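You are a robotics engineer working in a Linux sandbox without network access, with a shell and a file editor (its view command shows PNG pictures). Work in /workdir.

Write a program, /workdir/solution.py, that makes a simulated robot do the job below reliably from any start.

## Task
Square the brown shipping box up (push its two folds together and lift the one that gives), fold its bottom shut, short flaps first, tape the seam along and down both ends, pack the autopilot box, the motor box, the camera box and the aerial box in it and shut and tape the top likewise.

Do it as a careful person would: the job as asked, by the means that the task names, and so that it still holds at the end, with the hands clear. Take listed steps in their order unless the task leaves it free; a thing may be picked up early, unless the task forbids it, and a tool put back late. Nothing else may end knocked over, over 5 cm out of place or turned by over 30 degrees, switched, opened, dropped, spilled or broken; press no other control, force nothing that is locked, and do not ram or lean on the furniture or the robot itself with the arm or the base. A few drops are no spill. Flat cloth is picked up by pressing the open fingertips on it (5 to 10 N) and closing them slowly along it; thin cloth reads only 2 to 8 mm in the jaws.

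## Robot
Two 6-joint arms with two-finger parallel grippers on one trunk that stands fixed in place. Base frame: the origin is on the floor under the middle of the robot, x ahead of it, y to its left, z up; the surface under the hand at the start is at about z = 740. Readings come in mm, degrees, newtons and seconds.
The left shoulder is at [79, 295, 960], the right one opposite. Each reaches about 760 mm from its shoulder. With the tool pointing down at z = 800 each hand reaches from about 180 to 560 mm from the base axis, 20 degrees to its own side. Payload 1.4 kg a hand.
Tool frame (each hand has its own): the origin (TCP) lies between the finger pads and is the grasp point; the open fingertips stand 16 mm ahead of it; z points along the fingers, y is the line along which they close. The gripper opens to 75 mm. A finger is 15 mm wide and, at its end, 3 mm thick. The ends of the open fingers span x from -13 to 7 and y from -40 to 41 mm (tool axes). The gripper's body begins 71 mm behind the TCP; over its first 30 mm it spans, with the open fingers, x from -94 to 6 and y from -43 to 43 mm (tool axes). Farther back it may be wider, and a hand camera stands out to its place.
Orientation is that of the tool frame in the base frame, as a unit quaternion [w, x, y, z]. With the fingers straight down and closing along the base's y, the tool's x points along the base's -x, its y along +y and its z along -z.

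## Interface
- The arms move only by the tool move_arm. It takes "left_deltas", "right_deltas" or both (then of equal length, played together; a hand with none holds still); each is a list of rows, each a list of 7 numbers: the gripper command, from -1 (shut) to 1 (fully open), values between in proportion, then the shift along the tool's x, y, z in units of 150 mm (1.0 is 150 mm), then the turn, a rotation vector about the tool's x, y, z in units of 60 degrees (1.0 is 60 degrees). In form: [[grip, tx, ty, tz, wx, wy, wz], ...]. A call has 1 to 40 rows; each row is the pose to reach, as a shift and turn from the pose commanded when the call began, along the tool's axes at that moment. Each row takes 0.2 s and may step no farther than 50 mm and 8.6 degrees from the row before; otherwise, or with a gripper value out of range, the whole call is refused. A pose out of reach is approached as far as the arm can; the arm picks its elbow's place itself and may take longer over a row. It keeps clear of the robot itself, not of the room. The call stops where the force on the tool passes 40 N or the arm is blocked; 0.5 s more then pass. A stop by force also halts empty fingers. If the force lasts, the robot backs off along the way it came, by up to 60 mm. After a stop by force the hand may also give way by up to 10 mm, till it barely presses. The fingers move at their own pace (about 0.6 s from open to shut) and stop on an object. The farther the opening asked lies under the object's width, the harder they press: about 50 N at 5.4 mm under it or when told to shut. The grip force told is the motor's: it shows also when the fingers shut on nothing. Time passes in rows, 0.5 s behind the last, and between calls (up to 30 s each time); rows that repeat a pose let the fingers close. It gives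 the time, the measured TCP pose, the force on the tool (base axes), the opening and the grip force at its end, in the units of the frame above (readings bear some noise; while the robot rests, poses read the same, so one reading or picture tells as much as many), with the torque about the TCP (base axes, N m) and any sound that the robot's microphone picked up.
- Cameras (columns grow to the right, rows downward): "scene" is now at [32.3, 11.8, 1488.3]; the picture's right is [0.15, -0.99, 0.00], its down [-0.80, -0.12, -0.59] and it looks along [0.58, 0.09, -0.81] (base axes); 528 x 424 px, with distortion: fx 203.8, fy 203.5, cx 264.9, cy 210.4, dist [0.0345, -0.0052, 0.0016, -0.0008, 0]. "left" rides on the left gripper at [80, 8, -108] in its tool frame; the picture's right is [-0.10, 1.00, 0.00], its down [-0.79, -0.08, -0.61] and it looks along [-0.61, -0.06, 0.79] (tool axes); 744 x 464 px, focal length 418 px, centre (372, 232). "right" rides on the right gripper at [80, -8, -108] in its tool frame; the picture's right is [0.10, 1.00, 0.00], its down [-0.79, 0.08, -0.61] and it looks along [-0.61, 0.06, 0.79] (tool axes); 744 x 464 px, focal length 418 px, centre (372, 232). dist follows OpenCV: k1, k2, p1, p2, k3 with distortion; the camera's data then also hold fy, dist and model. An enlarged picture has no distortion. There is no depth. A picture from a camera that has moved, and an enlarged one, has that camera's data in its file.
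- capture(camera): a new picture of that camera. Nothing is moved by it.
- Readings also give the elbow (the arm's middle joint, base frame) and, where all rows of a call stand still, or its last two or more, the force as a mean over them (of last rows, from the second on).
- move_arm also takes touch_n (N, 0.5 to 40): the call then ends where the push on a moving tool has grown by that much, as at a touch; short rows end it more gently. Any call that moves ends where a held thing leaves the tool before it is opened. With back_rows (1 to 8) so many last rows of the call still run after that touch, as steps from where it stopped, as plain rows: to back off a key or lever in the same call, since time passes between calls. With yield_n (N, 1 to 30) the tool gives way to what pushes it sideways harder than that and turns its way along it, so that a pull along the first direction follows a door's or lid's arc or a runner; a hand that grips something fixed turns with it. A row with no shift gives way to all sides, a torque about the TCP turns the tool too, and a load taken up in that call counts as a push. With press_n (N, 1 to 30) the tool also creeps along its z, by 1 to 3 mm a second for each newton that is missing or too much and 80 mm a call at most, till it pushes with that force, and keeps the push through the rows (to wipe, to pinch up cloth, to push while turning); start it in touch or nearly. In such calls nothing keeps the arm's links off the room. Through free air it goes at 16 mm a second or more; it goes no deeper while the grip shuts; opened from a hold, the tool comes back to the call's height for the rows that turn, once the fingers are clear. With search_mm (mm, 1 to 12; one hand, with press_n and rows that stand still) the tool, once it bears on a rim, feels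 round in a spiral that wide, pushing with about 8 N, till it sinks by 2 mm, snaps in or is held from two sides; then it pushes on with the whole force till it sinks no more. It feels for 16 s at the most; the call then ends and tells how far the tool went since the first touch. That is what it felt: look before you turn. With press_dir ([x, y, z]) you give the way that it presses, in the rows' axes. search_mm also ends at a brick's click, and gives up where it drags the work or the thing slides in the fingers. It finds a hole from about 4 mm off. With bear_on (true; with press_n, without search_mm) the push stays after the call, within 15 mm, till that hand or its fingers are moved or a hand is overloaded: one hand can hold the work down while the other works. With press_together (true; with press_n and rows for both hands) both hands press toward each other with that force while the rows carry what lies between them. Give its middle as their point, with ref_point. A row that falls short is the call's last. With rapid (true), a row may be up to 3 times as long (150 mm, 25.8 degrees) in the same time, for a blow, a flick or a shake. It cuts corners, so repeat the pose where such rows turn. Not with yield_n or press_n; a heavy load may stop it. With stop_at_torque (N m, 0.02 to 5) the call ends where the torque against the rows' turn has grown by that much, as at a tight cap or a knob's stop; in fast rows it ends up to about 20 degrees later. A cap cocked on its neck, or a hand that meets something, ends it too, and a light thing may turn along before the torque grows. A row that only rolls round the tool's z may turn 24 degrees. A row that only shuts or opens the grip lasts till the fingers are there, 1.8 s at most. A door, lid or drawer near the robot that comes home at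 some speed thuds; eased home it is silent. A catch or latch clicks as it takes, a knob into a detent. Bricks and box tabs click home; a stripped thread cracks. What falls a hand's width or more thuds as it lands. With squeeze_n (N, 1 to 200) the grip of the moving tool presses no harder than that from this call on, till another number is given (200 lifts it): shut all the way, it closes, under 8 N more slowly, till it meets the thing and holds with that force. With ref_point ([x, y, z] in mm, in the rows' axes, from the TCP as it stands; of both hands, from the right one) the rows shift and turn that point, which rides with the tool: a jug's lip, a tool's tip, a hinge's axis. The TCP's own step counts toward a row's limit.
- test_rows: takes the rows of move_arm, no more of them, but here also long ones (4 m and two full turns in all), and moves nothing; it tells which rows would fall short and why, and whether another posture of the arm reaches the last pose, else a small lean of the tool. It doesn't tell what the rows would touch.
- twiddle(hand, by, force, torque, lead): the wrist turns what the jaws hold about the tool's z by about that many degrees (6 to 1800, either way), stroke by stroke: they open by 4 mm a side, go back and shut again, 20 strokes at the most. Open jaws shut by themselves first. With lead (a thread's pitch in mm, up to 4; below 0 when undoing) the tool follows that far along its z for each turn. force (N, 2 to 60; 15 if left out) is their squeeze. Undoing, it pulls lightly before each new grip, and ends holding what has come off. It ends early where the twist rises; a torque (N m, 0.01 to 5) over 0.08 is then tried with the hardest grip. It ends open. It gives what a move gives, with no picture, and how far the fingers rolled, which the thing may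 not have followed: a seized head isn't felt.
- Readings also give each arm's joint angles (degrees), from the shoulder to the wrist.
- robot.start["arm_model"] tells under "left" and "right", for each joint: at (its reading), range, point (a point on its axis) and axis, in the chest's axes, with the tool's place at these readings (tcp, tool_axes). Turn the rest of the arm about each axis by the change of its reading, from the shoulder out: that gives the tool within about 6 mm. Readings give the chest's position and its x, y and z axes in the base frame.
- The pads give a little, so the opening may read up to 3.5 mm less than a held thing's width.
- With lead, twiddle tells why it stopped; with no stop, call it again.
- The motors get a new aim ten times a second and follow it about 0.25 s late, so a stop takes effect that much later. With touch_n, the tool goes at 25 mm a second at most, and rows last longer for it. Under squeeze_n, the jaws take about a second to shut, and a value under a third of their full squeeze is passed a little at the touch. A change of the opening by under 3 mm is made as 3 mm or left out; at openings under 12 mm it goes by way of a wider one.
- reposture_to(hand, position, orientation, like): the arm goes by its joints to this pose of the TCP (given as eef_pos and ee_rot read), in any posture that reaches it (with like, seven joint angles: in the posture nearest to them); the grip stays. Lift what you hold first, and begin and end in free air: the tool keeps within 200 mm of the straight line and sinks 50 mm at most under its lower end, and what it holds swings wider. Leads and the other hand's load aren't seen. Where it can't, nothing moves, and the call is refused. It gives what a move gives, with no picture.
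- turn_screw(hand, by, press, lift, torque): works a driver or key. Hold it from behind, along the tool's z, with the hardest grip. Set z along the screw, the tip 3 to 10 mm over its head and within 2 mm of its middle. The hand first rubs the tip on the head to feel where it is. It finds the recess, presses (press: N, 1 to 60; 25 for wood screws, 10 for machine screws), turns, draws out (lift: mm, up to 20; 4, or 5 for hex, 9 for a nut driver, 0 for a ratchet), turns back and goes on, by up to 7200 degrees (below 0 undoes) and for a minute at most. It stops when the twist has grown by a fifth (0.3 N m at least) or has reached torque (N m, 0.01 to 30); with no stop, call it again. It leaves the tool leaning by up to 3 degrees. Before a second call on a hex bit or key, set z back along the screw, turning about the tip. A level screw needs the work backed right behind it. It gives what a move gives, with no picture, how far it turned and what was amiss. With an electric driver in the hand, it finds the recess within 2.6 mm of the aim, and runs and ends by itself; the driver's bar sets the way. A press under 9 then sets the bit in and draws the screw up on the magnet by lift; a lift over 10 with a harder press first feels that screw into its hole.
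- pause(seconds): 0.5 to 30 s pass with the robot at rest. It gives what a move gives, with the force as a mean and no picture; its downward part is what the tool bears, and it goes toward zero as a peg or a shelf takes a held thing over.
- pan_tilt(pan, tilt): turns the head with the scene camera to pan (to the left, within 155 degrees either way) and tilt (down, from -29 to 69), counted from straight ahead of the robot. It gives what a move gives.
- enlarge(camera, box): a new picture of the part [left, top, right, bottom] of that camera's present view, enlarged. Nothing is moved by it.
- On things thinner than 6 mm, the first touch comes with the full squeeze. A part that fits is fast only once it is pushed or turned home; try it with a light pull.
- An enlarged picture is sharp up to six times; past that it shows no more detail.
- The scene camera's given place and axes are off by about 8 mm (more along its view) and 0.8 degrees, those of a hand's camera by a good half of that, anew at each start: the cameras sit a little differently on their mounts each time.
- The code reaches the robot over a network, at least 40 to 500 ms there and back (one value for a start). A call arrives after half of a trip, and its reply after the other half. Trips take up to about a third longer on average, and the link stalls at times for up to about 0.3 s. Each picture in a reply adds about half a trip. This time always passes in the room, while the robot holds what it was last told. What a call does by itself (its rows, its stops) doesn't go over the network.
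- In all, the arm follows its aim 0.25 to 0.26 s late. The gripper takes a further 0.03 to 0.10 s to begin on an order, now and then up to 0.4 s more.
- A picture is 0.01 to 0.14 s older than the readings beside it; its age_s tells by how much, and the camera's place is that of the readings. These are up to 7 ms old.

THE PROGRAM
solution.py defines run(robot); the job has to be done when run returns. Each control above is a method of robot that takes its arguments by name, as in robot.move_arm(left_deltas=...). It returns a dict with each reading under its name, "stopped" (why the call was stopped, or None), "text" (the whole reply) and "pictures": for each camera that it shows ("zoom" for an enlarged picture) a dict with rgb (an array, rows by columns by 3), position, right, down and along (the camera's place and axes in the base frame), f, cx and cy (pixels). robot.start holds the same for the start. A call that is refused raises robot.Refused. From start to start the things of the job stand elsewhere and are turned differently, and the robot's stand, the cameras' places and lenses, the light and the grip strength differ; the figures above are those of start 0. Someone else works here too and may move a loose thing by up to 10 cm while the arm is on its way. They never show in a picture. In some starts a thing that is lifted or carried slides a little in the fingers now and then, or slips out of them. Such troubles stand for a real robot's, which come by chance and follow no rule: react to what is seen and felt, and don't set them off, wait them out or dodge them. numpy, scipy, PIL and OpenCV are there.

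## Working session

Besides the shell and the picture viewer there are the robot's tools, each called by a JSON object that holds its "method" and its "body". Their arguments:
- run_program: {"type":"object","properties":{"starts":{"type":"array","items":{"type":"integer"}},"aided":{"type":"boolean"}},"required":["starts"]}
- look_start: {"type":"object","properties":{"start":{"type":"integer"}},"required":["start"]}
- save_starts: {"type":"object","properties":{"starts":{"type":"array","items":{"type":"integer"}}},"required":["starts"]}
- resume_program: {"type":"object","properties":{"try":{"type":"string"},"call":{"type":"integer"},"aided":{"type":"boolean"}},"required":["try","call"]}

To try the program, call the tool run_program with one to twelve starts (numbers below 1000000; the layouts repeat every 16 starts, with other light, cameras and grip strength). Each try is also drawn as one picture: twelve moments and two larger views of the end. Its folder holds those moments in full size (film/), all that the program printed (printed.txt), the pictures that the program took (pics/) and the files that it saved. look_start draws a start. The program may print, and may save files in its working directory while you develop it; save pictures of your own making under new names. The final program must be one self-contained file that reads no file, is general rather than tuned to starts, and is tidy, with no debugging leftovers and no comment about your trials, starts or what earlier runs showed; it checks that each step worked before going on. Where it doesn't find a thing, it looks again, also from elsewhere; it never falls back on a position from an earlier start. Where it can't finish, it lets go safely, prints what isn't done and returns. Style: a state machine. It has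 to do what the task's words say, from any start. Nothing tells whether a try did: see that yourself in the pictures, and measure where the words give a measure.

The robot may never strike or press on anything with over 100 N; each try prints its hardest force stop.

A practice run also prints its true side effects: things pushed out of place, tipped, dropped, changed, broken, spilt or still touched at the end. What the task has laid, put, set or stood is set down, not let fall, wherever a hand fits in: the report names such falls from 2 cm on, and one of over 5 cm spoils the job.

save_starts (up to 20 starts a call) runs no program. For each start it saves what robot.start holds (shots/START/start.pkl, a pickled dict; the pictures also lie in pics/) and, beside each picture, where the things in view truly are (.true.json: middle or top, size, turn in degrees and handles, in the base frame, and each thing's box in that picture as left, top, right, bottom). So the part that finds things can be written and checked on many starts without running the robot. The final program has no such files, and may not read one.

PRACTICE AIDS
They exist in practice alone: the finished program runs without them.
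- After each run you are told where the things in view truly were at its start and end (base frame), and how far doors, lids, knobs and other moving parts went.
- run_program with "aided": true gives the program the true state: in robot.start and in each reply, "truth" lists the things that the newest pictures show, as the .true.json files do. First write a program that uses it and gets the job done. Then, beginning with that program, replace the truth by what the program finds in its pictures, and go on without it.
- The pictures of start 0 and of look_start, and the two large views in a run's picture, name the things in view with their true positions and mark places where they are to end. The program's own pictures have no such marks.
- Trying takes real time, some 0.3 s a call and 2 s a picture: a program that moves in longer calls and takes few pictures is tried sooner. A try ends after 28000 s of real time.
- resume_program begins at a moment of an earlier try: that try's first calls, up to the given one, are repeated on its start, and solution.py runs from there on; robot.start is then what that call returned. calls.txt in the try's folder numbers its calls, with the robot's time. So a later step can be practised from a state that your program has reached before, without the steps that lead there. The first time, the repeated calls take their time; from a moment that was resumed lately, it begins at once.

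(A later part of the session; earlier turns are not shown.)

```bash
cd /workdir; cat src/a_arm.py
```

```text
"""Squares up a flat shipping box, shuts and tapes its bottom, packs four small boxes and shuts and tapes its top."""
import cv2
import numpy as np
from scipy.optimize import least_squares
from scipy.spatial.transform import Rotation as Rot


class Trouble(Exception):
    """A step cannot be done as planned."""


# ---------------------------------------------------------------- geometry (mm, degrees, newtons)

UP = np.array([0.0, 0.0, 1.0])


def vec(*values):
    return np.array(values, float)


def unit(v):
    return np.asarray(v, float) / np.linalg.norm(v)


def sin(deg):
    return np.sin(np.radians(deg))


def cos(deg):
    return np.cos(np.radians(deg))


def rx(deg):
    return vec([1, 0, 0], [0, cos(deg), -sin(deg)], [0, sin(deg), cos(deg)])


def ry(deg):
    return vec([cos(deg), 0, sin(deg)], [0, 1, 0], [-sin(deg), 0, cos(deg)])


def rz(deg):
    return vec([cos(deg), -sin(deg), 0], [sin(deg), cos(deg), 0], [0, 0, 1])


def bearing(v):
    return np.degrees(np.arctan2(v[1], v[0]))


def wrap(deg, period=360):
    return (deg + period / 2) % period - period / 2


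def corners(xs, ys, zs):
    return np.array([(x, y, z) for x in xs for y in ys for z in zs], float)


TABLE = 740.0
DOWN = np.diag([-1.0, 1.0, -1.0])


class Place:
    """Where a thing stands on the table and how it is turned."""

    def __init__(self, x, y, yaw):
        self.x, self.y, self.yaw = x, y, yaw
        self.p, self.R = vec(x, y, TABLE), rz(yaw)

    def at(self, *point):
        return self.p + self.R @ point

    def all(self, points):
        return self.p + points @ self.R.T

    def local(self, points):
        return (points - self.p) @ self.R

    def moved(self, u, v, turn=0.0):
        return Place(*self.at(u, v, 0)[:2], self.yaw + turn)

    def toward(self, other, share):
        return Place(*(self.p + (other.p - self.p) * share)[:2], self.yaw + wrap(other.yaw - self.yaw) * share)

    def near(self, other, mm, deg):
        return np.linalg.norm(self.p - other.p) < mm and abs(wrap(self.yaw - other.yaw)) < deg


# ---------------------------------------------------------------- the arms

LEFT, RIGHT = 1, -1
LIMITS = vec([-148, 173], [-88, 118], [2, 175], [-88, 88], [2, 178], [-118, 118])
STIFFNESS = vec(80, 80, 80, 10, 10, 10)
FRICTION = vec(0.23, 0.55, 0.38, 0.28, 0.32, 0.28)
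FLANGE = vec([0, 0, 1], [0, 1, 0], [-1, 0, 0])
WRIST_TO_TCP = vec(44, 0, 166.3)
TIP = vec(0, 0, 16)
LENS = vec(80, 0, -108)


def arm_base(side):
    return vec(60, 300 * side, 960)


def forward(side, q):
    """The tool's position and axes at these joint angles, and the points and axes of the six joints."""
    R0 = rz(-side * q[0])
    shoulder = arm_base(side) + R0 @ [20, 0, 0]
    elbow = shoulder + R0 @ ry(q[1]) @ [0, 0, 264]
    wrist = elbow + R0 @ ry(q[1] + q[2] - 90) @ [245, 0, 60]
    R3 = R0 @ ry(q[1] + q[2] + q[3] - 90)
    swivel = wrist + R3 @ [74, 0, 0]
    R = R3 @ rz(side * (q[4] - 90)) @ rx(-side * q[5]) @ FLANGE
    points = np.array([arm_base(side), shoulder, elbow, wrist, swivel, swivel])
    axes = np.array([-side * UP, R0[:, 1], R0[:, 1], R0[:, 1], side * R3[:, 2], -side * R[:, 2]])
    return swivel + R @ WRIST_TO_TCP, R, points, axes


def inverse(side, p, R):
    """The joint angles for a pose, and how many degrees they keep from their limits (below 0: out of reach)."""
    w = p - R @ WRIST_TO_TCP - arm_base(side)
    L = rz(-bearing(w)) @ R @ FLANGE.T
    swivel = np.degrees(np.arcsin(np.clip(L[1, 0], -1, 1)))
    pitch = wrap(bearing((L[0, 0], -L[2, 0])) - 60) + 60
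    M = rz(-swivel) @ ry(-pitch) @ L
    out, up = np.hypot(w[0], w[1]) - 20 - 74 * cos(pitch), w[2] + 74 * sin(pitch)
    a, b, span = 264.0, np.hypot(245, 60), np.hypot(out, up)
    d = np.clip(span, 15.0, a + b - 0.01)
    bend = 180 - np.degrees(np.arccos((a * a + b * b - d * d) / (2 * a * b)))
    q2 = bearing((up, out)) - np.degrees(np.arccos((a * a + d * d - b * b) / (2 * a * d)))
    q3 = bend + bearing((245, 60))
    q = vec(-side * bearing(w), q2, q3, pitch - q2 - q3 + 90, 90 + side * swivel, -side * bearing(M[1:, 1]))
    return q, min(np.min(np.minimum(q - LIMITS[:, 0], LIMITS[:, 1] - q)), bend - 10 - max(0.0, span - d))


def leeway(side, p, R):
    """The margin of a pose to the joints' limits and to the plate that carries the arms (below 0: unusable)."""
    q, margin = inverse(side, p, R)
    joints = forward(side, q)[2]
    parts = [(p + R @ LENS, 32), (joints[3], 42), (joints[4], 42)]
    return min(margin, *(np.hypot(max(c[0] - 165, 0), max(c[2] - 835, 0)) - r for c, r in parts))


class Aim:
    """A pose of a hand, its grip command, and the push that it gives there at a point of the tool."""

    def __init__(self, p=None, R=None, grip=None, push=(0, 0, 0), at=TIP):
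        self.p, self.R, self.grip, self.push, self.at = p, R, grip, vec(*push), at

    def after(self, last):
        p, R, grip = (b if a is None else a for a, b in zip((self.p, self.R, self.grip), (last.p, last.R, last.grip)))
        return Aim(p, R, grip, self.push, self.at)

    def point(self):
        return self.p + self.R @ self.at

    def shifted(self, by, grip=None, push=(0, 0, 0)):
        return Aim(self.p + by, self.R, self.grip if grip is None else grip, push, self.at)

    def back(self, mm, grip=None):
        return self.shifted(-mm * self.R[:, 2], grip)

    def wrench(self):
        return np.r_[self.push, np.cross(self.R @ self.at / 1000, self.push)]


SHUT = -1.0


def gap(mm):
    """The grip command for an opening."""
    return min(mm / 37.5 - 1, 1.0)


def point_aim(point, R, grip=SHUT, push=(0, 0, 0), at=TIP):
    return Aim(point - R @ at, R, grip, push, at)


class Hand:
    """What a hand reads, and what it is told. Its aims are true places: `offset` is how far off its readings are."""

    def __init__(self, name, side, reply):
        self.name, self.side = name, side
        self.offset, self.weight, self.weight_at = np.zeros(3), 0.0, np.zeros(3)
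        self.read(reply)
        self.rest(gap(self.width))

    def read(self, reply):
        w, x, y, z = reply[self.name + '_ee_rot']
        self.rot = Rot.from_quat([x, y, z, w]).as_matrix()
        self.reading = vec(*reply[self.name + '_eef_pos'])
        self.q = np.delete(vec(*reply[self.name + '_joint angles']), 2)
        self.width = reply[self.name + '_grip_width']

    def rest(self, grip):
        self.sent, self.aim = (self.reading, self.rot), Aim(self.point(np.zeros(3)), self.rot, grip)
        self.lead, self.bias = np.zeros(6), np.zeros(6)

    def point(self, at=TIP):
        return self.reading + self.offset + self.rot @ at

    def error(self):
        return self.point(self.aim.at) - self.aim.point()

    def joints(self, p, R):
        return inverse(self.side, p - self.offset, R)[0]

    def leeway(self, *aims):
        return min(leeway(self.side, aim.p - self.offset, aim.R) for aim in aims)

    def way(self, start, end, swing=False):
        """The pose at each share of a leg: on a straight line, or with the joints turning evenly."""
        if swing:
            q0, q1 = self.joints(start.p, start.R), self.joints(end.p, end.R)

            def swung(share):
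                p, R = forward(self.side, q0 + (q1 - q0) * share)[:2]
                return p + self.offset, R
            return swung
        turn = Rot.from_matrix(start.R.T @ end.R).as_rotvec()
        a, b = start.p + start.R @ end.at, end.point()

        def straight(share):
            R = start.R @ Rot.from_rotvec(turn * share).as_matrix()
            return a + (b - a) * share - R @ end.at, R
        return straight

    def command(self, q, wrench):
        """The pose to ask for so that the soft joints come to rest at q while giving this wrench."""
        p, R, points, axes = forward(self.side, q)
        force = wrench[:3] + UP * self.weight
        torque = wrench[3:] + np.cross(R @ self.weight_at / 1000, UP) * self.weight
        load = np.sum(axes * (torque + np.cross((p - points) / 1000, force)), axis=1)
        asked = np.clip(q + np.degrees(load / STIFFNESS) + self.lead + self.bias, LIMITS[:, 0] + 0.3, LIMITS[:, 1] - 0.3)
        asked[2] = max(asked[2], 20.0)
        return forward(self.side, asked)[:2]

    def correct(self, gain=0.8, most=6.0):
        """Adds what the hand still lacks of its aim to its command, up to a push of about `most` newtons."""
        bias = self.bias + gain * (self.joints(self.aim.p, self.aim.R) - inverse(self.side, self.reading, self.rot)[0])
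        self.bias = bias / max(1.0, np.max(np.abs(bias) / (most * vec(0.3, 0.3, 0.3, 1.2, 1.0, 0.6))))


def rows_needed(poses, step):
    """How many rows a list of evenly spaced poses takes."""
    pace = max(max(np.linalg.norm(b[0] - a[0]) / step, np.degrees(Rot.from_matrix(a[1].T @ b[1]).magnitude()) / 7.5)
               for a, b in zip(poses, poses[1:]))
    return max(1, int(np.ceil((len(poses) - 1) * pace)))


class Leg:
    """A stretch of motion: aims by hand, its least number of rows, its longest step, and whether the joints swing."""

    def __init__(self, aims, rows=1, step=40.0, swing=False):
        self.aims, self.rows, self.step, self.swing = aims, rows, step, swing


class Rig:
    """Moves the two soft arms, feeding forward the forces, loads and joint friction that would bend them off."""

    def __init__(self, robot):
        self.robot, self.heard = robot, ''
        self.hands = Hand('left', LEFT, robot.start), Hand('right', RIGHT, robot.start)

    def go(self, *legs):
        """Plays legs (a bare dict of aims is a plain leg). Tells whether they ran without a stop."""
        legs = [leg if isinstance(leg, Leg) else Leg(leg) for leg in legs]
        used = [h for h in self.hands if any(h in leg.aims for leg in legs)]
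        now, plan = {h: h.aim for h in used}, {h: [] for h in used}
        for leg in legs:
            to = {h: leg.aims[h].after(now[h]) if h in leg.aims else now[h] for h in used}
            ways = {h: h.way(now[h], to[h], leg.swing) for h in used}
            n = max([leg.rows] + [int(np.linalg.norm(to[h].push - now[h].push) / 4 + 0.99) for h in used] +
                    [rows_needed([way(s) for s in np.linspace(0, 1, 9)], leg.step) for way in ways.values()])
            for h in used:
                least = min(h.leeway(now[h]), 0.0) - 0.5
                for s in np.arange(1, n + 1) / n:
                    p, R = ways[h](s)
                    if h.leeway(Aim(p, R)) < least:
                        raise Trouble('the %s hand cannot reach %s' % (h.name, np.round(p)))
                    wrench = now[h].wrench() * (1 - s) + to[h].wrench() * s
                    plan[h].append((h.joints(p, R), wrench, to[h].grip, leg.swing and h in leg.aims))
            now = to
        rows = {h: self.commands(h, plan[h]) for h in used}
        for h in used:
            h.aim = now[h]
        return self.send(rows)

    @staticmethod
    def commands(h, plan):
        rows, last = [], h.joints(h.aim.p, h.aim.R)
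        for q, wrench, grip, afresh in plan:
            h.lead, last = np.clip(h.lead + q - last, -FRICTION, FRICTION), q
            h.bias = h.bias * (0.6 if afresh else 1.0)
            rows.append(h.command(q, wrench) + (grip,))
        return rows

    def send(self, rows):
        """Sends rows, parting those that step too far. After a stop the hands aim where they are."""
        fine, last, self.heard = [], {h: h.sent for h in rows}, ''
        for row in zip(*rows.values()):
            row = dict(zip(rows, row))
            n = max(rows_needed([last[h], row[h]], 46.0) for h in rows)
            ways = {h: h.way(Aim(*last[h]), Aim(*row[h][:2], at=np.zeros(3))) for h in rows}
            fine += [{h: ways[h](k / n) + row[h][2:] for h in rows} for k in range(1, n + 1)]
            last = {h: row[h][:2] for h in rows}
        for i in range(0, len(fine), 40):
            part, deltas = fine[i:i + 40], {}
            for h in rows:
                p0, R0 = h.sent
                deltas[h.name + '_deltas'] = [
                    np.r_[grip, R0.T @ (p - p0) / 150, np.degrees(Rot.from_matrix(R0.T @ R).as_rotvec()) / 60].tolist()
                    for p, R, grip in (row[h] for row in part)]
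            reply = self.note(self.robot.move_arm(**deltas))
            for h in rows:
                h.sent = part[-1][h][:2]
                if reply['stopped']:
                    h.rest(part[0][h][2])
            if reply['stopped']:
                return False
        return True

    def note(self, reply):
        for h in self.hands:
            h.read(reply)
        self.heard += ' '.join(line for line in reply['text'].splitlines() if line.startswith('heard'))
        return reply

    def wait(self, seconds):
        self.note(self.robot.pause(seconds=seconds))

    def settle(self, *hands, within=2.0, tries=3):
        """Brings free hands onto their aims."""
        for _ in range(tries):
            off = [h for h in hands if np.linalg.norm(h.error()) > within]
            for h in off:
                h.correct()
            if off:
                self.go({h: h.aim for h in off})
```

```bash
cd /workdir; cat src/b_eye.py
```

```text
# ---------------------------------------------------------------- the things of the job

LENGTH, WIDTH, WALL, FLAP, CARD = 220.0, 150.0, 101.0, 76.0, 3.5
ITEMS = {'autopilot': ('blue', (95, 54, 30)), 'motor': ('red', (55, 50, 40)),
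         'camera': ('yellow', (65, 45, 35)), 'aerial': ('green', (85, 36, 30))}
ROLL, HANDLE, ROLLER = vec(37, 8, 0), vec(-45, -17, 0), vec(142, -51, 0)
GUN_MIDDLE = 29.0


def tube(place, shear):
    """The box lying on its front wall, whose middle is the place, with its end walls raised by `shear` degrees."""
    lean, half = WIDTH * cos(shear), WALL / 2 + FLAP
    high = WIDTH * sin(shear) + 2 * CARD
    return [place.all(np.r_[corners((-112, 112), (-half, half), (0,)),
                            corners((lean - 112, lean + 112), (-half, half), (high,))])]


def carton(place, rim, short, long):
    """The box standing with its rim at this height and its upper flaps turned in by these angles."""
    u, v = LENGTH / 2 + CARD, WIDTH / 2 + CARD
    solids = [corners((-u, u), (-v, v), (0, rim))]
    for s in (1, -1):
        solids.append(np.r_[corners((s * u,), (7 - v, v - 7), (rim - CARD,)),
                            corners((s * (u - FLAP * sin(short)),), (7 - v, v - 7), (rim - CARD + FLAP * cos(short),))])
        solids.append(np.r_[corners((4 - u, u - 4), (s * v,), (rim,)),
                            corners((4 - u, u - 4), (s * (v - FLAP * sin(long)),), (rim + FLAP * cos(long),))])
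    return [place.all(solid) for solid in solids]


def cuboid(place, size):
    return [place.all(corners((-size[0] / 2, size[0] / 2), (-size[1] / 2, size[1] / 2), (0, size[2])))]


def gun(place):
    roll = [ROLL + (54.5 * cos(a), 54.5 * sin(a), z) for a in range(0, 360, 20) for z in (5, 53)]
    return [place.all(np.array(roll)), place.all(corners((-153, -23), (-28, -6), (4, 36)))]


# ---------------------------------------------------------------- pictures

def tints(rgb):
    """Redness, yellowness and lightness of each pixel, as logarithms."""
    logs = np.log(cv2.GaussianBlur(np.asarray(rgb, np.float32), (0, 0), 0.8) + 6)
    return np.dstack([logs[..., 0] - logs[..., 1], logs[..., 1] - logs[..., 2], logs.mean(axis=2)])


def table_tint(rgb):
    """The commonest beige of a picture."""
    pixels = tints(rgb)[::3, ::3].reshape(-1, 3)
    tint = vec(0.09, 0.19, 5.0)
    for radius in (0.09, 0.07, 0.05, 0.05):
        alike = (np.linalg.norm(pixels[:, :2] - tint[:2], axis=1) < radius) & (pixels[:, 2] > 4.2)
        if alike.sum() > 200:
            tint = np.median(pixels[alike], axis=0)
    return tint


class View:
    """An undistorted picture with its camera's place, and its pixels sorted by colour."""

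    def __init__(self, picture, table, shift=(0, 0, 0), twist=np.eye(3)):
        self.origin = vec(*picture['position']) + shift
        self.axes = twist @ np.column_stack([picture['right'], picture['down'], picture['along']])
        self.f, self.centre = picture['f'], vec(picture['cx'], picture['cy'])
        red, yellow, self.light = np.moveaxis(tints(picture['rgb']) - table, 2, 0)
        self.warmth, self.hidden = red + yellow, np.zeros(red.shape, bool)
        self.colour = {'blue': yellow < -0.45, 'green': (red < -0.35) & (yellow > -0.45),
                       'red': (red > 0.4) & (yellow < 0.2), 'yellow': (yellow > 0.55) & (red < 0.19),
                       'orange': (yellow > 0.38) & (red > 0.19),
                       'brown': (self.warmth > 0.14) & (red > 0.04) & (red < 0.4) & (yellow > 0.02) & (yellow < 0.38),
                       'beige': (np.hypot(red, yellow) < 0.1) & (self.light > -0.7)}
        self.colour['dark'] = (self.light < -0.6) & (np.abs(self.warmth + 0.15) < 0.25)

    def pixels(self, points):
        seen = (points - self.origin) @ self.axes
        return self.centre + self.f * seen[..., :2] / np.maximum(seen[..., 2:], 20.0)

    def on_level(self, pixel, z):
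        ray = self.axes @ np.r_[(pixel - self.centre) / self.f, 1]
        return self.origin + ray * (z - self.origin[2]) / ray[2]

    def scale(self, point):
        """Pixels to a millimetre at a point."""
        return self.f / max((point - self.origin) @ self.axes[:, 2], 20.0)

    def sample(self, image, points):
        where = self.pixels(points).astype(np.float32)
        return cv2.remap(image.astype(np.float32), where[..., 0], where[..., 1], cv2.INTER_LINEAR)

    def cover(self, solids):
        mask = np.zeros(self.light.shape, np.uint8)
        for solid in solids:
            cv2.fillConvexPoly(mask, cv2.convexHull(np.int32(self.pixels(solid) * 16)), 1, shift=4)
        return mask

    def hide_arms(self, hands):
        mask = self.hidden.astype(np.uint8)
        for h in hands:
            joints = forward(h.side, h.q)[2][1:5]
            for a, b, radius in zip(joints, joints[1:], (62, 56, 45)):
                ends = [tuple(int(v) for v in self.pixels(p)) for p in (a, b)]
                cv2.line(mask, *ends, 1, int(2 * radius * max(self.scale(a), self.scale(b))))
        self.hidden = mask > 0

    def votes(self, *colours, neutral=('dark',)):
        """+1 where a pixel has one of the colours, 0 where it tells nothing, else -1."""
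        inside = np.any([self.colour[c] for c in colours], axis=0)
        unknown = np.any([self.colour[c] for c in neutral], axis=0)
        return (np.where(inside, 1.0, np.where(unknown, 0.0, -1.0)) * ~self.hidden).astype(np.float32)

    def card_votes(self):
        return self.votes('brown', 'orange', neutral=('dark', 'blue', 'green', 'red', 'yellow'))

    def item_votes(self, colour):
        other = [self.colour[c] for c in ('blue', 'green', 'red', 'yellow', 'beige') if c != colour]
        votes = np.where(self.colour[colour], 1.0, np.where(self.warmth < -0.13, 0.7, -0.3))
        votes = np.where(np.any(other, axis=0), -1.0, np.where(self.colour['dark'], 0.0, votes))
        return (votes * ~self.hidden).astype(np.float32)

    def fit(self, votes, shape, guess, steps):
        """The numbers for which the outline of shape(*numbers) takes in the most votes, by a pattern search."""
        def score(numbers):
            mask = self.cover(shape(*numbers))
            return cv2.mean(votes, mask)[0] * cv2.countNonZero(mask)

        best = vec(*guess)
        top, moves = score(best), np.diag(vec(*steps))
        moves = list(moves) + [a + s * b for i, a in enumerate(moves) for b in moves[:i] for s in (1, -1)]
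        for size in (1, 0.5, 0.25, 0.12, 0.06):
            for _ in range(15):
                before = top
                for trial in (s * size * move for move in moves for s in (1, -1)):
                    value = score(best + trial)
                    if value > top:
                        best, top = best + trial, value
                if top == before:
                    break
        return best, top

    def agreement(self, votes, solids):
        """How well an outline suits the votes, from 0 to 1: full inside, empty just outside, and mostly in sight."""
        inside = self.cover(solids)
        rim = int(2 * max(3, 8 * self.scale(solids[0].mean(axis=0))) + 1)
        around = cv2.dilate(inside, np.ones((rim, rim), np.uint8)) > inside
        inner = (inside > 0) & ~(cv2.erode(inside, np.ones((rim, rim), np.uint8)) > 0)
        good = np.sum(votes[inner] > 0) + np.sum(votes[around] < 0)
        bad = np.sum(votes[inner] < -0.5) + np.sum(votes[around] > 0)
        return good / max(good + bad, 0.4 * (inner.sum() + around.sum()), 1)

    def blobs(self, colour, z, least):
        """The middles, at height z, of the patches of a colour that are over `least` mm2, largest first."""
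        mask = cv2.morphologyEx((self.colour[colour] & ~self.hidden).astype(np.uint8), cv2.MORPH_CLOSE, np.ones((3, 3)))
        _, _, stats, middles = cv2.connectedComponentsWithStats(mask)
        points = [self.on_level(m, z) for m in middles[1:]]
        found = [(area / self.scale(p) ** 2, p) for area, p in zip(stats[1:, cv2.CC_STAT_AREA], points)]
        return [p for area, p in sorted(found, key=lambda f: -f[0]) if area > least and 150 < p[0] < 900 and abs(p[1]) < 850]

    def fingertip(self, hand):
        """The pixel where the shut fingers of a hand end, or None."""
        tip, along = hand.point(), hand.rot[:, 2]
        guess, scale = self.pixels(tip), self.scale(tip)
        ahead = unit(self.pixels(tip + along) - guess)
        grey = ((self.light < -0.45) & (self.warmth < 0.0) & (self.warmth > -0.5)).astype(np.uint8)
        labels = cv2.connectedComponents(cv2.morphologyEx(grey, cv2.MORPH_OPEN, np.ones((2, 2))))[1]
        root = labels[self.cover([hand.point(np.zeros(3)) + corners((-40, 0), (-12, 12), (-70, -45)) @ hand.rot.T]) > 0]
        if not root.any():
            return None
        spots = np.argwhere(labels == np.bincount(root[root > 0]).argmax())[:, ::-1] - 0.5
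        spots = spots[np.linalg.norm(spots - guess, axis=1) < 60 * scale]
        if len(spots) < 50:
            return None
        reach = spots @ ahead
        end = spots[reach > reach.max() - 2.0 * scale]
        return end.mean(axis=0) + ahead * scale if np.ptp(end @ (ahead[1], -ahead[0])) < 20 * scale else None


class Eye:
    """Takes pictures, and corrects the scene camera's place by where it has seen the fingertips."""

    def __init__(self, robot, hands):
        self.robot, self.hands = robot, hands
        self.shift, self.twist, self.tints, self.whole = np.zeros(3), np.eye(3), {}, None

    def turn(self, pan, tilt):
        self.robot.pan_tilt(pan=pan, tilt=tilt)
        picture = self.robot.capture(camera='scene')['pictures']['scene']
        self.tints['scene'] = table_tint(picture['rgb'])
        self.whole = View(picture, self.tints['scene'])

    def look(self, points, margin):
        """An enlarged scene picture that holds these points."""
        spots = self.whole.pixels(np.atleast_2d(points))
        size = vec(*self.whole.light.shape[::-1])
        room = margin * self.whole.scale(np.atleast_2d(points).mean(axis=0))
        half = size * min(np.max((np.ptp(spots, axis=0) / 2 + room) / size), 0.5)
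        middle = np.clip((spots.min(axis=0) + spots.max(axis=0)) / 2, half, size - half)
        reply = self.robot.enlarge(camera='scene', box=[int(v) for v in np.r_[middle - half, middle + half]])
        view = View(reply['pictures']['zoom'], self.tints['scene'], self.shift, self.twist)
        view.hide_arms(self.hands)
        return view

    def from_hand(self, hand):
        picture = self.robot.capture(camera=hand.name)['pictures'][hand.name]
        return View(picture, self.tints.setdefault(hand.name, table_tint(picture['rgb'])), hand.offset)

    def calibrate(self, sightings):
        """Fits the camera's place and the hands' offsets to sightings (view, hand, read fingertip, pixel)."""
        def misses(x):
            twist = Rot.from_rotvec(np.radians(x[3:6])).as_matrix()
            errors = [x / np.repeat([6.0, 0.55, 2.5, 2.5], 3)]
            for view, hand, tip, pixel in sightings:
                seen = (tip + x[6:].reshape(2, 3)[self.hands.index(hand)] - view.origin - x[:3]) @ twist @ view.axes
                errors.append((seen[:2] - (pixel - view.centre) * seen[2] / view.f) / 3.0)
            return np.concatenate(errors)

        x = least_squares(misses, np.zeros(12), loss='soft_l1', f_scale=2.0).x
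        self.shift, self.twist = x[:3], Rot.from_rotvec(np.radians(x[3:6])).as_matrix()
        for hand, offset in zip(self.hands, x[6:].reshape(2, 3)):
            hand.offset = offset
            hand.aim = hand.aim.shifted(offset)
```

```bash
cd /workdir/dev; cat dbg.py mk.sh lg.sh last.sh mont.py; echo ------; cat sk.py; echo -----; cat e4.py; echo ----; cat e7.py
```

```text
import json
np.set_printoptions(precision=1, suppress=True, linewidth=170)
_LOG = open('log.txt', 'w')


def log(*a):
    print(*a, file=_LOG, flush=True)


HEARD = []


def show(rig, tag='', hands='LR'):
    s = '%s t=%.0f' % (tag, rig.reply['clock'])
    for k, h in zip('LR', rig.hands):
        if k in hands:
            s += ' | %s %s e%s b%s F%s w%.0f' % (k, np.round(h.pos + h.rot @ h.aim.at), np.round(h.error()), np.round(h.bias), np.round(h.force), h.width)
    if rig.reply['stopped']:
        s += ' STOP ' + str(rig.reply['stopped'])[:400]
    import re
    if HEARD: s += ' HEARD ' + ';'.join(HEARD); HEARD.clear()
    log(re.sub(r'-0\b(?!\.\d)', '0', re.sub(r' +', ' ', s.replace('. ', ' ').replace('.]', ']'))).replace('[ ', '['))


def truth(reply, full=False):
    T = {t['name'].replace('brown shipping box', 'B').replace(' flap', '').replace(' bottom', '_b').replace(' top', '_t'): t for t in reply.get('truth', [])}
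    s = '   '
    for n, t in sorted(T.items()):
        if 'now' in t:
            if abs(t['now']) > 0.5:
                s += '%s=%.1f ' % (n[2:], t['now'])
        elif n == 'B' or (n == 'B inside' and 'B' not in T) or full:
            s += '%s%s y%s t%s; ' % (n, t.get('centre', t.get('top')), t.get('yaw'), t.get('tilt'))
    log(s)
    return T


def look_pose(target, frm, hand='left'):
    a = unit(np.array(target,float)-frm); r = unit(np.cross(a, UP)); d = np.cross(a, r); k = SIDE[hand]
    C = np.column_stack([unit([-.1*k,1,0]), unit([-.79,-.08*k,-.61]), unit([-.61,-.06*k,.79])])
    u,_,vt = np.linalg.svd(C); C = u@vt
    best = None
    for roll in range(-90,91,10):
        R = turn(a,roll)@np.column_stack([-r,-d,a])@C.T; p = np.array(frm,float)-R@[80,8*k,-108]
        m = min(ik(hand,p,R)[1],15)-abs(roll)*.05-1000*((p+R@TIP)[2]<770)
        if best is None or m>best[0]: best=(m,p,R)
    if best[0]<0: print('LOOK', best[0], ik(hand,*best[1:])[0])
    return best[1:]


def zoom(robot, cam, P, half, pic=None):
    c = (pic or robot.capture(camera=cam))['pictures'][cam]
    d = np.array(P,float)-c['position']; z = d@c['along']
    u, v, r = c['cx']+c['f']*(d@c['right'])/z, c['cy']+c['f']*(d@c['down'])/z, c['f']*half/z
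    H, W = c['rgb'].shape[:2]; rv = r*H/W
    u = np.clip(u, r, W-r); v = np.clip(v, rv, H-rv)
    return robot.enlarge(camera=cam, box=[int(max(0,u-r)), int(max(0,v-rv)), int(min(W,u+r)), int(min(H,v+rv))])


import pickle, base64, zlib
_ST = open('state.txt', 'w')


def plain(h):
    a = getattr(h, 'done', h.aim)
    return dict(aim=[np.array(v).tolist() for v in (a.p, a.R, a.grip, a.push, a.at)], weight=h.weight, **{k: np.array(v).tolist() for k, v in zip(('lead', 'bias'), getattr(h, 'done2', (h.lead, h.bias)))}, weight_at=np.array(h.weight_at).tolist())


class Counted:
    """Counts the calls and notes the commanded state before each, for resume_program."""
    def __init__(self, robot):
        self._r, self.n, self.rig, self.extra = robot, (RESUME or {}).get('call', 0), None, None
        self.start, self.Refused = robot.start, robot.Refused

    def dump(self):
        if self.rig:
            d = dict(call=self.n, hands=[(h.sent[0].tolist(), h.sent[1].tolist(), h.aim.grip) for h in self.rig.hands], full=[plain(h) for h in self.rig.hands], extra=self.extra)
            print(self.n, base64.b64encode(zlib.compress(pickle.dumps(d))).decode(), file=_ST, flush=True)

    def __getattr__(self, name):
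        def call(**k):
            self.dump()
            out = getattr(self._r, name)(**k)
            self.n += 1
            HEARD.extend(l[7:] for l in out.get('text', '').splitlines() if l.startswith('heard'))
            return out
        return call


def begin(robot):
    robot = Counted(robot)
    rig = robot.rig = Rig(robot)
    if RESUME:
        for h, (p, R, g) in zip(rig.hands, RESUME['hands']):
            h.rest_at(np.array(p), np.array(R), g)
        for h, d in zip(rig.hands, RESUME.get('full', [])):
            a = d['aim']; h.aim = Aim(np.array(a[0]), np.array(a[1]), a[2], a[3], a[4]); h.weight = d['weight']
            for k in ('lead', 'bias', 'weight_at'): setattr(h, k, np.array(d[k]))
    go = rig.go
    def noted(*a, **k):
        for h in rig.hands: h.done, h.done2 = h.aim, (h.lead, h.bias)
        out = go(*a, **k)
        for h in rig.hands: h.done, h.done2 = h.aim, (h.lead, h.bias)
        return out
    rig.go = noted
    return robot, rig
#!/bin/bash
# mk.sh FILE [TRY CALL]
cd /workdir
if [ -n "$2" ]; then b=$(grep "^$3 " runs/$2/state.txt | tail -1 | cut -d' ' -f2); [ -z "$b" ] && echo NO STATE
  echo "import pickle,base64,zlib; RESUME=pickle.loads(zlib.decompress(base64.b64decode('$b'))); RESUME['call']=$3" > /tmp/res.py
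else echo "RESUME=None" > /tmp/res.py; fi
cat dev/base.py dev/rig.py /tmp/res.py dev/dbg.py $1 > solution.py; python3 -m py_compile solution.py
#!/bin/bash
cd /workdir; d=$(ls -d runs/* | sort | tail -1); cat $d/log.txt
#!/bin/bash
# montage of the last run's pictures: last.sh cols width [from] [to] [filter]
cd /workdir; d=$(ls -d runs/* | sort | tail -1)
python3 dev/mont.py $1 $2 $(ls $d/pics/*.png | grep -v '/000_' | grep "${5:-png}" | sed -n "${3:-1},${4:-100}p")
import cv2,glob,numpy as np,sys
# usage: mont.py cols width out files...
cols=int(sys.argv[1]); W=int(sys.argv[2]); fs=sys.argv[3:]
ims=[cv2.imread(f) for f in fs]
ims=[cv2.resize(i,(W,int(i.shape[0]*W/i.shape[1])),interpolation=cv2.INTER_AREA if W<i.shape[1] else cv2.INTER_CUBIC) for i in ims]
H=max(i.shape[0] for i in ims)
T=[]
for f,i in zip(fs,ims):
    c=np.zeros((H,W,3),np.uint8); c[:i.shape[0]]=i
    cv2.putText(c,f.split('/')[-1][:-4],(3,14),0,0.45,(0,0,255),1); T.append(c)
while len(T)%cols: T.append(np.zeros_like(T[0]))
cv2.imwrite('/workdir/mont.png',np.vstack([np.hstack(T[i:i+cols]) for i in range(0,len(T),cols)]))
------

DOWN = frame([0,0,-1],[-1,0,0])
ROLLER=np.array([142,-51,0.])
def gun_grasp(t,flip): return frame([np.sin(np.radians(t)),0,-np.cos(np.radians(t))],[-flip,0,0])
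def crease(th): return np.interp(th,[0,22,60,95,160],[50,140,230,270,330])
def flap_aim(h,hinge,inward,th,r,f,lean,tilt=0,off=3,roll=0):
    t=np.radians(th); w=inward*np.sin(t)+UP*np.cos(t); n=inward*np.cos(t)-UP*np.sin(t)
    side=np.cross(UP,inward)
    R=turn(inward,h.side*tilt)@turn(side,-lean)@frame(-UP,-inward)@rz(roll)
    return tip_aim(hinge+w*r-n*off,R,-1,n*f)
-----

def run(robot):
    rig = Rig(robot); L, R = rig.hands
    robot.pan_tilt(pan=-15, tilt=58)
    def pic(tag):
        show(rig,tag); return truth(robot.enlarge(camera='scene', box=[145, 110, 385, 300]))
    T = truth(robot.start)
    B = rz(T['B']['yaw']); A = np.array(T['B']['centre'][:2]+[740.]) - B@[110,0,0]
    v=-4; tl=33; tr=-3; hr=2
    D = B@frame([0,0,-1],[0,-1,0])
    RL = B@ry(-tl)@B.T@D; RR = B@ry(tr)@B.T@D
    dz = {L:0, R:0}
    def l(p, F=(0,0,0), RL=RL): return loaded('left', A+B@p-RL@TIP+UP*dz[L], RL, (B@np.array(F,float),TIP)) + (-1,)
    def r(p, F=(0,0,0), RR=RR): return loaded('right', A+B@p-RR@TIP+UP*dz[R], RR, (B@np.array(F,float),TIP)) + (-1,)
    def two(u,z,f,fu=0): return {L:l([30+u,u*.4,z],[fu,0,-f]), R:r([290+u,u*.4,z],[fu,0,-f],D)}
    rig.go(two(0,50,0),{**two(0,5,0),'step':15},{**two(0,5,5),'rows':2},{**two(70,5,5,2),'step':15},{**two(70,5,0),'rows':2},two(70,60,0))
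    T = pic('dragged')
    B = rz(T['B']['yaw']); A = np.array(T['B']['centre'][:2]+[740.]) - B@[110,0,0]
    rig.go({L: l([-10,v,50]), R: r([388,v,50])}, {L: l([-10,v,15]), R: r([388,v,15])}, {L: l([-10,v,-3],[0,0,-6]), R: r([388,v,-3],[0,0,-5]), 'step':8})
    for h in (L,R): dz[h] = np.clip((h.pos+h.rot@TIP)[2]-740,-8,8)
    a = (B.T@(L.pos+L.rot@TIP-A))[0]
    def leg(f, h):
        return {L: l([a,v,0],[.7*f,0,-6-0.3*f]), R: r([a+376,v,h], [-f,0,0]), 'step':12}
    rig.go({R: r([388,v,hr+4])}, {R: r([a+376,v,hr+2], [-2,0,0]), 'step':8}, leg(4,hr+1), leg(8,hr))
    rig.go(leg(12,hr+14), leg(20,hr+14), leg(26,hr+14), {**leg(26,hr+16),'rows':3}); pic('open')
    def arc(th, f, left=True):
        w = np.array([np.cos(np.radians(th)),0,np.sin(np.radians(th))]); n = np.array([-w[2],0,w[0]]); b=np.array([a+223,v,0])
        if th<=90: tip = b+150*w+[4,0,-np.interp(th,[10,90],[4,18])]; F=np.array([-f,0,0])
        else: tip = b+130*w-4*n; F=f*n
        d = {R: r(tip,F,B@ry(np.interp(th,[30,100],[-3,10]))@B.T@D), 'step':15}
        if left: d[L]=l([a,v,0],[.7*f,0,-min(6,f)-0.3*f])
        return d
    rig.go(arc(20,12),arc(35,8),arc(55,5),arc(75,3),arc(90,2)); pic('90')
    rig.go(arc(75,0),arc(60,0),arc(40,0),arc(25,0),{L:l([a-15,v,120])}); T=pic('rest')
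    RP = rz(-25)@ry(-33)@frame([0,0,-1],[0,1,0])
    a = (B.T@(np.array(T['B']['centre'])-A))[0]-113; v0=(B.T@(np.array(T['B']['centre'])-A))[1]
    rig.go({L:l([a+20,v0-150,110],RL=RP),'swing':1},{L:l([a+90,v0-145,50],RL=RP)},{L:l([a+100,v0-112,15],RL=RP),'step':20},{L:l([a+100,v0-112,2],[0,0,-10],RP),'step':10}); pic('pin')
    for mx,hold in ((100,1),(100,25),(120,1),(140,1),(160,1)):
        rig.go(*[arc(th,2,False) for th in range(40,mx+1,20)],{R:(),'rows':hold}); pic('over')
        rig.go(*[arc(th,0,False) for th in range(mx-20,19,-20)]); pic('rest')
----

DOWN = frame([0,0,-1],[-1,0,0])
def run(robot):
    robot, rig = begin(robot); L, R = rig.hands
    def pic(tag):
        show(rig,tag); T=truth(robot.enlarge(camera='scene', box=[160, 110, 360, 270])); return T
    def hold(h,x,y,phi,rel,g,up=0,back=0):
        G=ry(phi); z=740+127*np.sin(np.radians(phi))+77*np.cos(np.radians(phi))+up
        Rr=G@ry(rel-90)@DOWN
        return np.array([x,y,z])+G@[-102,SIDE[h.name]*111,2]-back*Rr[:,2],Rr,g
    def both(*a,**k): return {h:hold(h,*a,**k) for h in (L,R)}
    x,y=455,-103
    def enter(h,gx,yaw,inn=25,up=0):
        s=SIDE[h.name]; Rr=rz(-s*yaw)@ry(-60)@DOWN
        return np.array([x+gx,y+s*(111-inn),740+72+up])-Rr@[0,-s*28,16],Rr,.5
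    def two(*a,**k): return {h:enter(h,*a,**k) for h in (L,R)}
    rig.go({**two(-140,40,-45,15)},two(-140,40,22)); pic('near')
    rig.go({**two(-110,25,25),'step':15},{**both(x,y,0,30,.5),'step':15}); pic('in')
    rig.go({**both(x,y,0,30,-1),'rows':4}); pic('shut')
    rig.go(both(450,-90,15,30,-1,up=3),both(435,-70,30,30,-1,up=3),both(420,-50,45,30,-1,up=3)); pic('45')
    for h in (L,R):
        rig.go({h:hold(h,420,-50,45,30,-.6,up=3),'rows':3},{h:hold(h,420,-50,45,-15,-.6,up=3)},{h:hold(h,420,-50,45,-15,-1,up=3),'rows':3}); pic('regrasp')
    rig.go(both(410,-40,60,-15,-1,up=15),both(400,-30,75,-15,-1,up=15),both(400,-30,90,-15,-1,up=15)); pic('90')
    rig.go({**both(400,-30,90,-15,-1,up=-3),'step':8}); pic('down')
    rig.go({**both(400,-30,90,-15,-.2,up=-3),'rows':3},both(400,-30,90,-15,-.2,back=55)); pic('free')
    robot.dump()
```

```bash
cd /workdir/dev; cat e12.py; echo ------; cat e22.py; echo -----; cat e14.py; echo ----; cat e15.py; echo ----; cat e21.py; echo ----; cat e20.py
```

```text
def run(robot):
    robot, rig = begin(robot); L, R = rig.hands
    def pic(tag):
        show(rig,tag); T=truth(robot.enlarge(camera='scene', box=[150, 90, 370, 266])); return T
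    c=np.array([443.5,-41,913.]); B=rz(7)
    def short(th,r=58,f=None,off=3):
        return {h:flap_aim(h,c+B@[5,h.side*108,0],B@[0,-h.side,0],th,r,crease(th)/r if f is None else f,np.interp(th,[0,90,135,160],[50,33,20,14]),15,off) for h in (L,R)}
    rig.go({h:Aim(h.aim.p+[-20,h.side*60,20],grip=-1) for h in (L,R)},{**short(0,60,0,50),'swing':1},short(0,58,0,15))
    rig.go(*[{**short(th),'step':12} for th in (22,45,68,90,112,135)]); pic('135')
    rig.go({**short(155,55),'step':12}); pic('155')
    rig.go({**short(155,55,10),'rows':3}); pic('155+'); rig.go({L:L.aim,'rows':15}); pic('held')
    rig.go(short(135,f=2),short(90,f=0),short(50,f=0),short(20,90,0)); T=pic('rest')
    rig.go({L:Aim(L.aim.p+[-20,70,30]),R:Aim(R.aim.p+[-20,-70,30])})
    G=rz(4); P=np.array([525,-443,769.])+G@[-45,-17,0]; g=gun_grasp(25,1)
    rig.go({R:Aim(P-G@g[:,2]*90,G@g,.6),'swing':1}); rig.settle(R); rig.go({R:Aim(P),'step':20}); rig.settle(R); show(rig,'at gun','R')
    rig.go({R:Aim(grip=-1),'rows':4}); R.weight=5.5; R.weight_at=g.T@[55,17,0]
    G=rz(55); P=np.array([460,-480,769.])
    rig.go({R:Aim(R.aim.p+UP*25),'rows':3},{R:Aim(P+UP*25,G@g)},{R:Aim(P),'step':8}); show(rig,'down','R'); R.weight=0
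    rig.go({R:Aim(P),'rows':2},{R:Aim(grip=.6),'rows':3},{R:Aim(P+UP*100)},{R:Aim(np.array([380,-330,1020.]),ry(-20)@DOWN,-1),'swing':1})
    T=truth(robot.capture(camera='scene'),True)
    def pinch(c,yaw,up=0,g=-1):
        B=rz(yaw); Rr=B@ry(-40)@DOWN
        return {L:Aim(np.array([*c,972+up])+B@[-30,-77,0],Rr,g)}
    c0=T['B inside']['top'][:2] if not hasattr(robot._r,'put') else (442,-41); y0=T['B inside']['yaw'] if not hasattr(robot._r,'put') else -84; c1=(460,-58)
    rig.go({**pinch(c0,y0,60,.3),'swing':1},pinch(c0,y0,0,.3)); rig.settle(L)
    rig.go({**pinch(c0,y0),'rows':4},pinch((450,-50),-57,3),pinch(c1,-32,3),pinch(c1,-32,0),{**pinch(c1,-32,0,.3),'rows':3},pinch(c1,-32,60,.3)); T=pic('turned')
    c=np.array(T['B inside']['top'][:2]+[916.5]); B=rz(T['B inside']['yaw']); log(T['B inside'])
    def long(th,r=55,f=None,off=3):
        return {h:flap_aim(h,c+B@[-20,h.side*74,0],B@[0,-h.side,0],th,r,1.5*crease(th)/r if f is None else f,50,40 if h is L else 0,off) for h in (L,R)}
    rig.go({L:Aim(L.aim.p+B@[0,150,20],grip=-1)},{**long(0,70,0,50),'swing':1},long(0,55,0,15)); pic('near')
    for th in (15,30,50,70,90):
        rig.go({**long(th),'step':12}); pic('fold%d'%th); rig.correct(L,R,gain=.4,most=3)
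    rig.go({**long(90,f=11),'rows':3}); pic('down')
    robot.extra=(c.tolist(),B.tolist()); robot.dump()
------
def run(robot):
    robot, rig = begin(robot); L, R = rig.hands
    def pic(tag):
        show(rig,tag); T=truth(robot.enlarge(camera='scene', box=[190, 130, 310, 226])); return T
    c=np.array([443.5,-41,913.]); B=rz(7)
    def short(th,r=58,f=None,off=3):
        return {h:flap_aim(h,c+B@[5,h.side*108,0],B@[0,-h.side,0],th,r,np.interp(th,[0,22,60,95,160],[50,140,210,220,240])/r if f is None else f,np.interp(th,[0,90,135,160],[50,33,20,14]),15,off) for h in (L,R)}
    rig.go({h:Aim(h.aim.p+[-20,h.side*60,20],grip=-1) for h in (L,R)},{**short(0,60,0,50),'swing':1},short(0,58,0,15))
    rig.go(*[{**short(th),'step':12} for th in (22,45,68,90,105,120)]); pic('120')
    for hold in (3,10,30,30):
        robot.pause(seconds=hold); pic('held %d'%hold)
        rig.go(short(100,f=2),short(70,f=0),short(40,f=0)); pic('rest')
        if hold==30: robot.pause(seconds=30); pic('rest later')
        rig.go(*[{**short(th),'step':15} for th in (90,105,120)])
    robot.dump()
-----
def run(robot):
    robot, rig = begin(robot); L, R = rig.hands
    def pic(tag):
        show(rig,tag,'L'); T=truth(robot.enlarge(camera='scene', box=[150, 90, 370, 266])); return T
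    c=np.array([456,-49,916.5]); B=rz(-31)
    def pinch(s,ph,g,back=0,f=0,r=54):
        F=B@rx(s*ph); Rr=F@ry(-80 if s>0 else -65)@DOWN
        return {L:Aim(c+B@[0,s*75,0]+F@[-97 if s>0 else -92,0,r]-Rr[:,2]*back,Rr,g,push=-UP*f)}
    for s in (-1,1):
        rig.go({**pinch(s,0,.2,60),'swing':1},pinch(s,0,.2)); rig.settle(L); pic('in')
        rig.go({**pinch(s,0,-1),'rows':4},{**pinch(s,0,-1,f=4),'rows':2},*[pinch(s,ph,-1,f=4) for ph in (25,50)]); pic('50')
        rig.go(pinch(s,80,-1,f=4),{L:pinch(s,80,-1,f=4)[L],'rows':20}); pic('75')
        rig.go(pinch(s,45,-1),{**pinch(s,45,-.5),'rows':3},pinch(s,45,-.5,60)); T=pic('off')
        if not hasattr(robot._r,'put'):
            B=rz(T['B']['yaw']); c=np.array(T['B']['centre'][:2]+[916.5])+B@[0,77,0]
    def hold(z,g,f,u=-60):
        return {L:tip_aim(c+B@[u,0,z],B@ry(-40)@DOWN,g,-UP*f)}
    rig.go(hold(90,1,0),hold(50,1,0)); rig.settle(L); pic('over')
    rig.go({**hold(25,1,12),'step':10}); pic('half')
    rig.go({**hold(3,.5,22),'step':10},{**hold(3,.5,22),'rows':5}); pic('down')
    rig.go({**hold(3,.2,22),'rows':10}); pic('down')
    robot.extra=(c.tolist(),B.tolist()); robot.dump()
----
def run(robot):
    robot, rig = begin(robot); L, R = rig.hands
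    def pic(tag):
        show(rig,tag,'R'); T=truth(robot.enlarge(camera='scene', box=[200, 100, 380, 245])); 
        if 'red tape gun' in T: log('    gun',T['red tape gun']['centre'],T['red tape gun']['yaw'],T['red tape gun']['tilt'], 'by hand', R.pos+R.rot@g.T@[45,17,0])
        return T
    c=np.array([451,-50,918.5]); B=rz(-30); u=B[:,0]
    G=rz(51); pt=np.array([-45,-17,0.]); P=np.array([475,-445,769.])+G@pt; g=gun_grasp(12,-1)
    rig.go({R:Aim(P-G@g[:,2]*90,G@g,.6),'swing':1}); rig.settle(R); rig.go({R:Aim(P),'step':20}); rig.settle(R); show(rig,'at gun','R')
    rig.go({R:Aim(grip=-1),'rows':4}); R.weight=5.5; R.weight_at=g.T@[55,17,0]; rol=g.T@(ROLLER-pt)
    def gun(x,z,al,F=(0,0,0)): return {R:tip_aim(c+B@[x,0,z],B@ry(al)@rx(90)@g,-1,B@np.array(F,float),rol)}
    rig.go({R:Aim(R.aim.p+UP*30),'rows':3},{R:Aim(R.aim.p+UP*200)},{**gun(170,60,85),'swing':1}); rig.settle(R); pic('above')
    rig.go(gun(150,-55,85)); rig.settle(R); pic('beside')
    rig.go({**gun(124,-55,85),'step':8},{**gun(124,-55,85,[-5,0,0]),'rows':3}); pic('press'); log(rig.reply['text'][-300:])
    rig.go({**gun(124,-20,85,[-5,0,1]),'step':8}); pic('up')
    rig.go({**gun(124,0,85,[-5,0,1]),'step':8},gun(120,9,80,[-4,0,-3]),gun(110,12,75,[-2,0,-4]),{**gun(85,12,70,[-1,0,-5]),'step':8}); pic('corner')
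    rig.go({**gun(30,12,65,[-1,0,-5]),'step':8}); pic('top')
    robot.dump()
----
def run(robot):
    robot, rig = begin(robot); L, R = rig.hands
    def pic(tag):
        st(tag); T=robot.enlarge(camera='scene', box=[190, 140, 310, 236]); g_=[t for t in T['truth'] if 'gun' in t['name']]
        if g_: log('    ',B.T@(np.array(g_[0]['centre'])-c), g_[0]['yaw'], g_[0]['tilt'], 'read', B.T@(R.pos+R.rot@g.T@[45,17,0]-c))
    def st(tag): log(tag,'roller', B.T@(R.pos+R.rot@rol-c),'F',B.T@R.force,';'.join(HEARD)); HEARD.clear()
    c=np.array([451,-50,918.5]); B=rz(-30); u=B[:,0]
    pt=np.array([-45,-17,0.]); g=gun_grasp(17,-1); rol=g.T@(ROLLER-pt)
    def gun(x,z,al,F=(0,0,0),v=0): return {R:tip_aim(c+B@[x+10,-1+v,z+np.interp(al,[30,65],[4,-4])],B@ry(al)@rx(90)@g,-1,B@np.array(F,float),rol)}
    def pin(x,v,z,f): return {L:tip_aim(c+B@[x,v,z],B@rx(-35)@ry(-30)@DOWN,-1,-UP*f)}
    rig.go(gun(145,-55,85)); rig.settle(R); rig.go({**gun(124,-55,85),'step':8})
    for f in (1,2,3,4,5,6,7): rig.go({**gun(124,-55,85,[-f,0,0]),'rows':2}); st('f%d'%f)
    for z in range(-50,-5,5): rig.go({**gun(124,z,85,[-7,0,0]),'rows':2}); st('z%d'%z)
    rig.go({**gun(124,-5,85),'rows':3},gun(130,20,80),gun(100,20,75),{**gun(100,12,75),'rows':2}); st('over')
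    for f in (2,3,4,5,6,8,10): rig.go({**gun(100,12,75,[0,0,-f]),'rows':2}); st('f%d'%f)
    for x in range(96,60,-4): rig.go({**gun(x,12,75,[0,0,-10]),'rows':2}); st('x%d'%x)
    rig.go({**gun(25,12,70,[0,0,-10]),'step':20}); pic('fast')
    rig.go({L:Aim(L.aim.p+B@[-12,0,0]),'rows':4},{L:Aim(L.aim.p+B@[-50,0,15])},{L:Aim(L.aim.p+B@[-70,90,35],grip=-1)},pin(60,75,30,0),pin(60,66,0,0),pin(60,66,0,12)); st('left')
    for x,vs in ((-10,(-36,-30,-24,-18,-12,-6,0)),(-60,(36,30,24,18,12,6,0))):
        for v in vs:
            rig.go({R:Aim(R.aim.p),'rows':3},{R:Aim(R.aim.p+UP*12)},gun(x+6,24,60,v=v),gun(x+6,12,60,v=v),gun(x+6,12,60,[0,0,-9],v),{**gun(x-6,12,60,[0,0,-9],v),'rows':4})
            got=bool(HEARD); st('v%d'%v)
            if got: pic('got'); break
    rig.go({R:Aim(R.aim.p),'rows':3},{R:Aim(R.aim.p+UP*12)},gun(-60,24,45),gun(-60,12,45),gun(-60,12,45,[0,0,-9]),{**gun(20,12,45,[0,0,-9]),'step':10}); pic('backwards')
    rig.go({R:Aim(R.aim.p),'rows':3},{R:Aim(R.aim.p+UP*60)}); st('lift')
    rig.go({R:Aim(np.array([380,-330,1100.])),'swing':1}); pic('clear')
    robot.dump()
----
def run(robot):
    robot, rig = begin(robot); L, R = rig.hands
    rng=np.random.default_rng(1)
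    def look():
        return {t['name'].split()[0]:t for t in robot.capture(camera='scene')['truth'] if t['name'].split()[0] in ('camera','motor','aerial','autopilot')}
    def grasp_frame(h,P,yaw):
        best=None
        for k in (0,180):
            for lean in (0,15,30,45):
              for d in (1,-1):
                Rr=rz(yaw+k)@ry(-lean*d)@DOWN
                m=min(ik(h.name,P,Rr)[1],ik(h.name,P+UP*90,Rr)[1],12)-lean*.1-100*near_stand(h.name,ik(h.name,P,Rr)[0])
                if best is None or m>best[0]: best=(m,Rr)
        return best
    def pick(h,t):
        P=np.array(t['centre'],float)+UP*6; m,Rr=grasp_frame(h,P,t['yaw'])
        rig.go({h:Aim(P+UP*90,Rr,1),'swing':1}); rig.settle(h); rig.go({h:Aim(P),'step':15}); rig.settle(h)
        rig.go({h:Aim(grip=-1),'rows':5},{h:Aim(P+UP*90)}); show(rig,'picked')
    rig.go({L:Aim(np.array([300,330,1000.]),DOWN),R:Aim(np.array([300,-330,1000.]),DOWN),'swing':1})
    T=look(); log(T)
    order=sorted(T,key=lambda n:-grasp_frame(L,np.array(T[n]['centre'],float)+UP*6,T[n]['yaw'])[0])
    a,b=order[:2]
    pick(L,T[a]); P=np.array([400,-40,T[a]['centre'][2]+16.])
    rig.go({L:Aim(P+UP*90,rz(-30)@ry(-20)@DOWN),'swing':1}); 
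    z=L.aim.R; g=grasp_frame(L,np.array(T[a]['centre'],float)+UP*6,T[a]['yaw'])[1]
    best=max(range(-180,180,10),key=lambda y:ik('left',P,rz(y)@g)[1]); Rr=rz(best)@g
    rig.go({L:Aim(P+UP*90,Rr),'swing':1},{L:Aim(P),'step':15},{L:Aim(grip=1),'rows':3},{L:Aim(P+UP*90)},{L:Aim(np.array([300,330,1000.]),DOWN),'swing':1})
    T=look(); pick(R,T[a]); rig.go({R:Aim(np.array([330,-300,1000.]),DOWN),'swing':1}); pick(L,T[b])
    rig.go({L:Aim(np.array([330,300,1000.]),DOWN),'swing':1})
    data=[]
    def sample(h):
        while True:
            p=np.array([rng.uniform(300,560),h.side*rng.uniform(90,330),rng.uniform(860,1020)])
            Rr=rz(rng.uniform(-70,20)*h.side)@ry(-rng.uniform(0,85))@rx(rng.uniform(-35,10)*h.side)@DOWN@rz(rng.uniform(-100,100))
            q,m=ik(h.name,p,Rr)
            if m<5 or h.side*(p-Rr[:,2]*170)[1]<130: continue
            w=way(h.name,h.aim,Aim(p,Rr),True)
            if all(not near_stand(h.name,ik(h.name,*w(s))[0]) and w(s)[0][2]>850 and w(s)[0][0]<570 and h.side*w(s)[0][1]>80 and ik(h.name,*w(s))[1]>1 for s in np.linspace(0,1,12)): return Aim(p,Rr)
    for i in range(45):
        rig.go({L:sample(L),R:sample(R),'swing':1})
        T=look()
        data.append([(h.q,h.pos,h.rot,T.get(n),ik(h.name,*h.sent)[0],rig.reply['stopped']) for h,n in ((L,b),(R,a))])
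    pickle.dump(data,open('data.pkl','wb')); log(data[-1])
```

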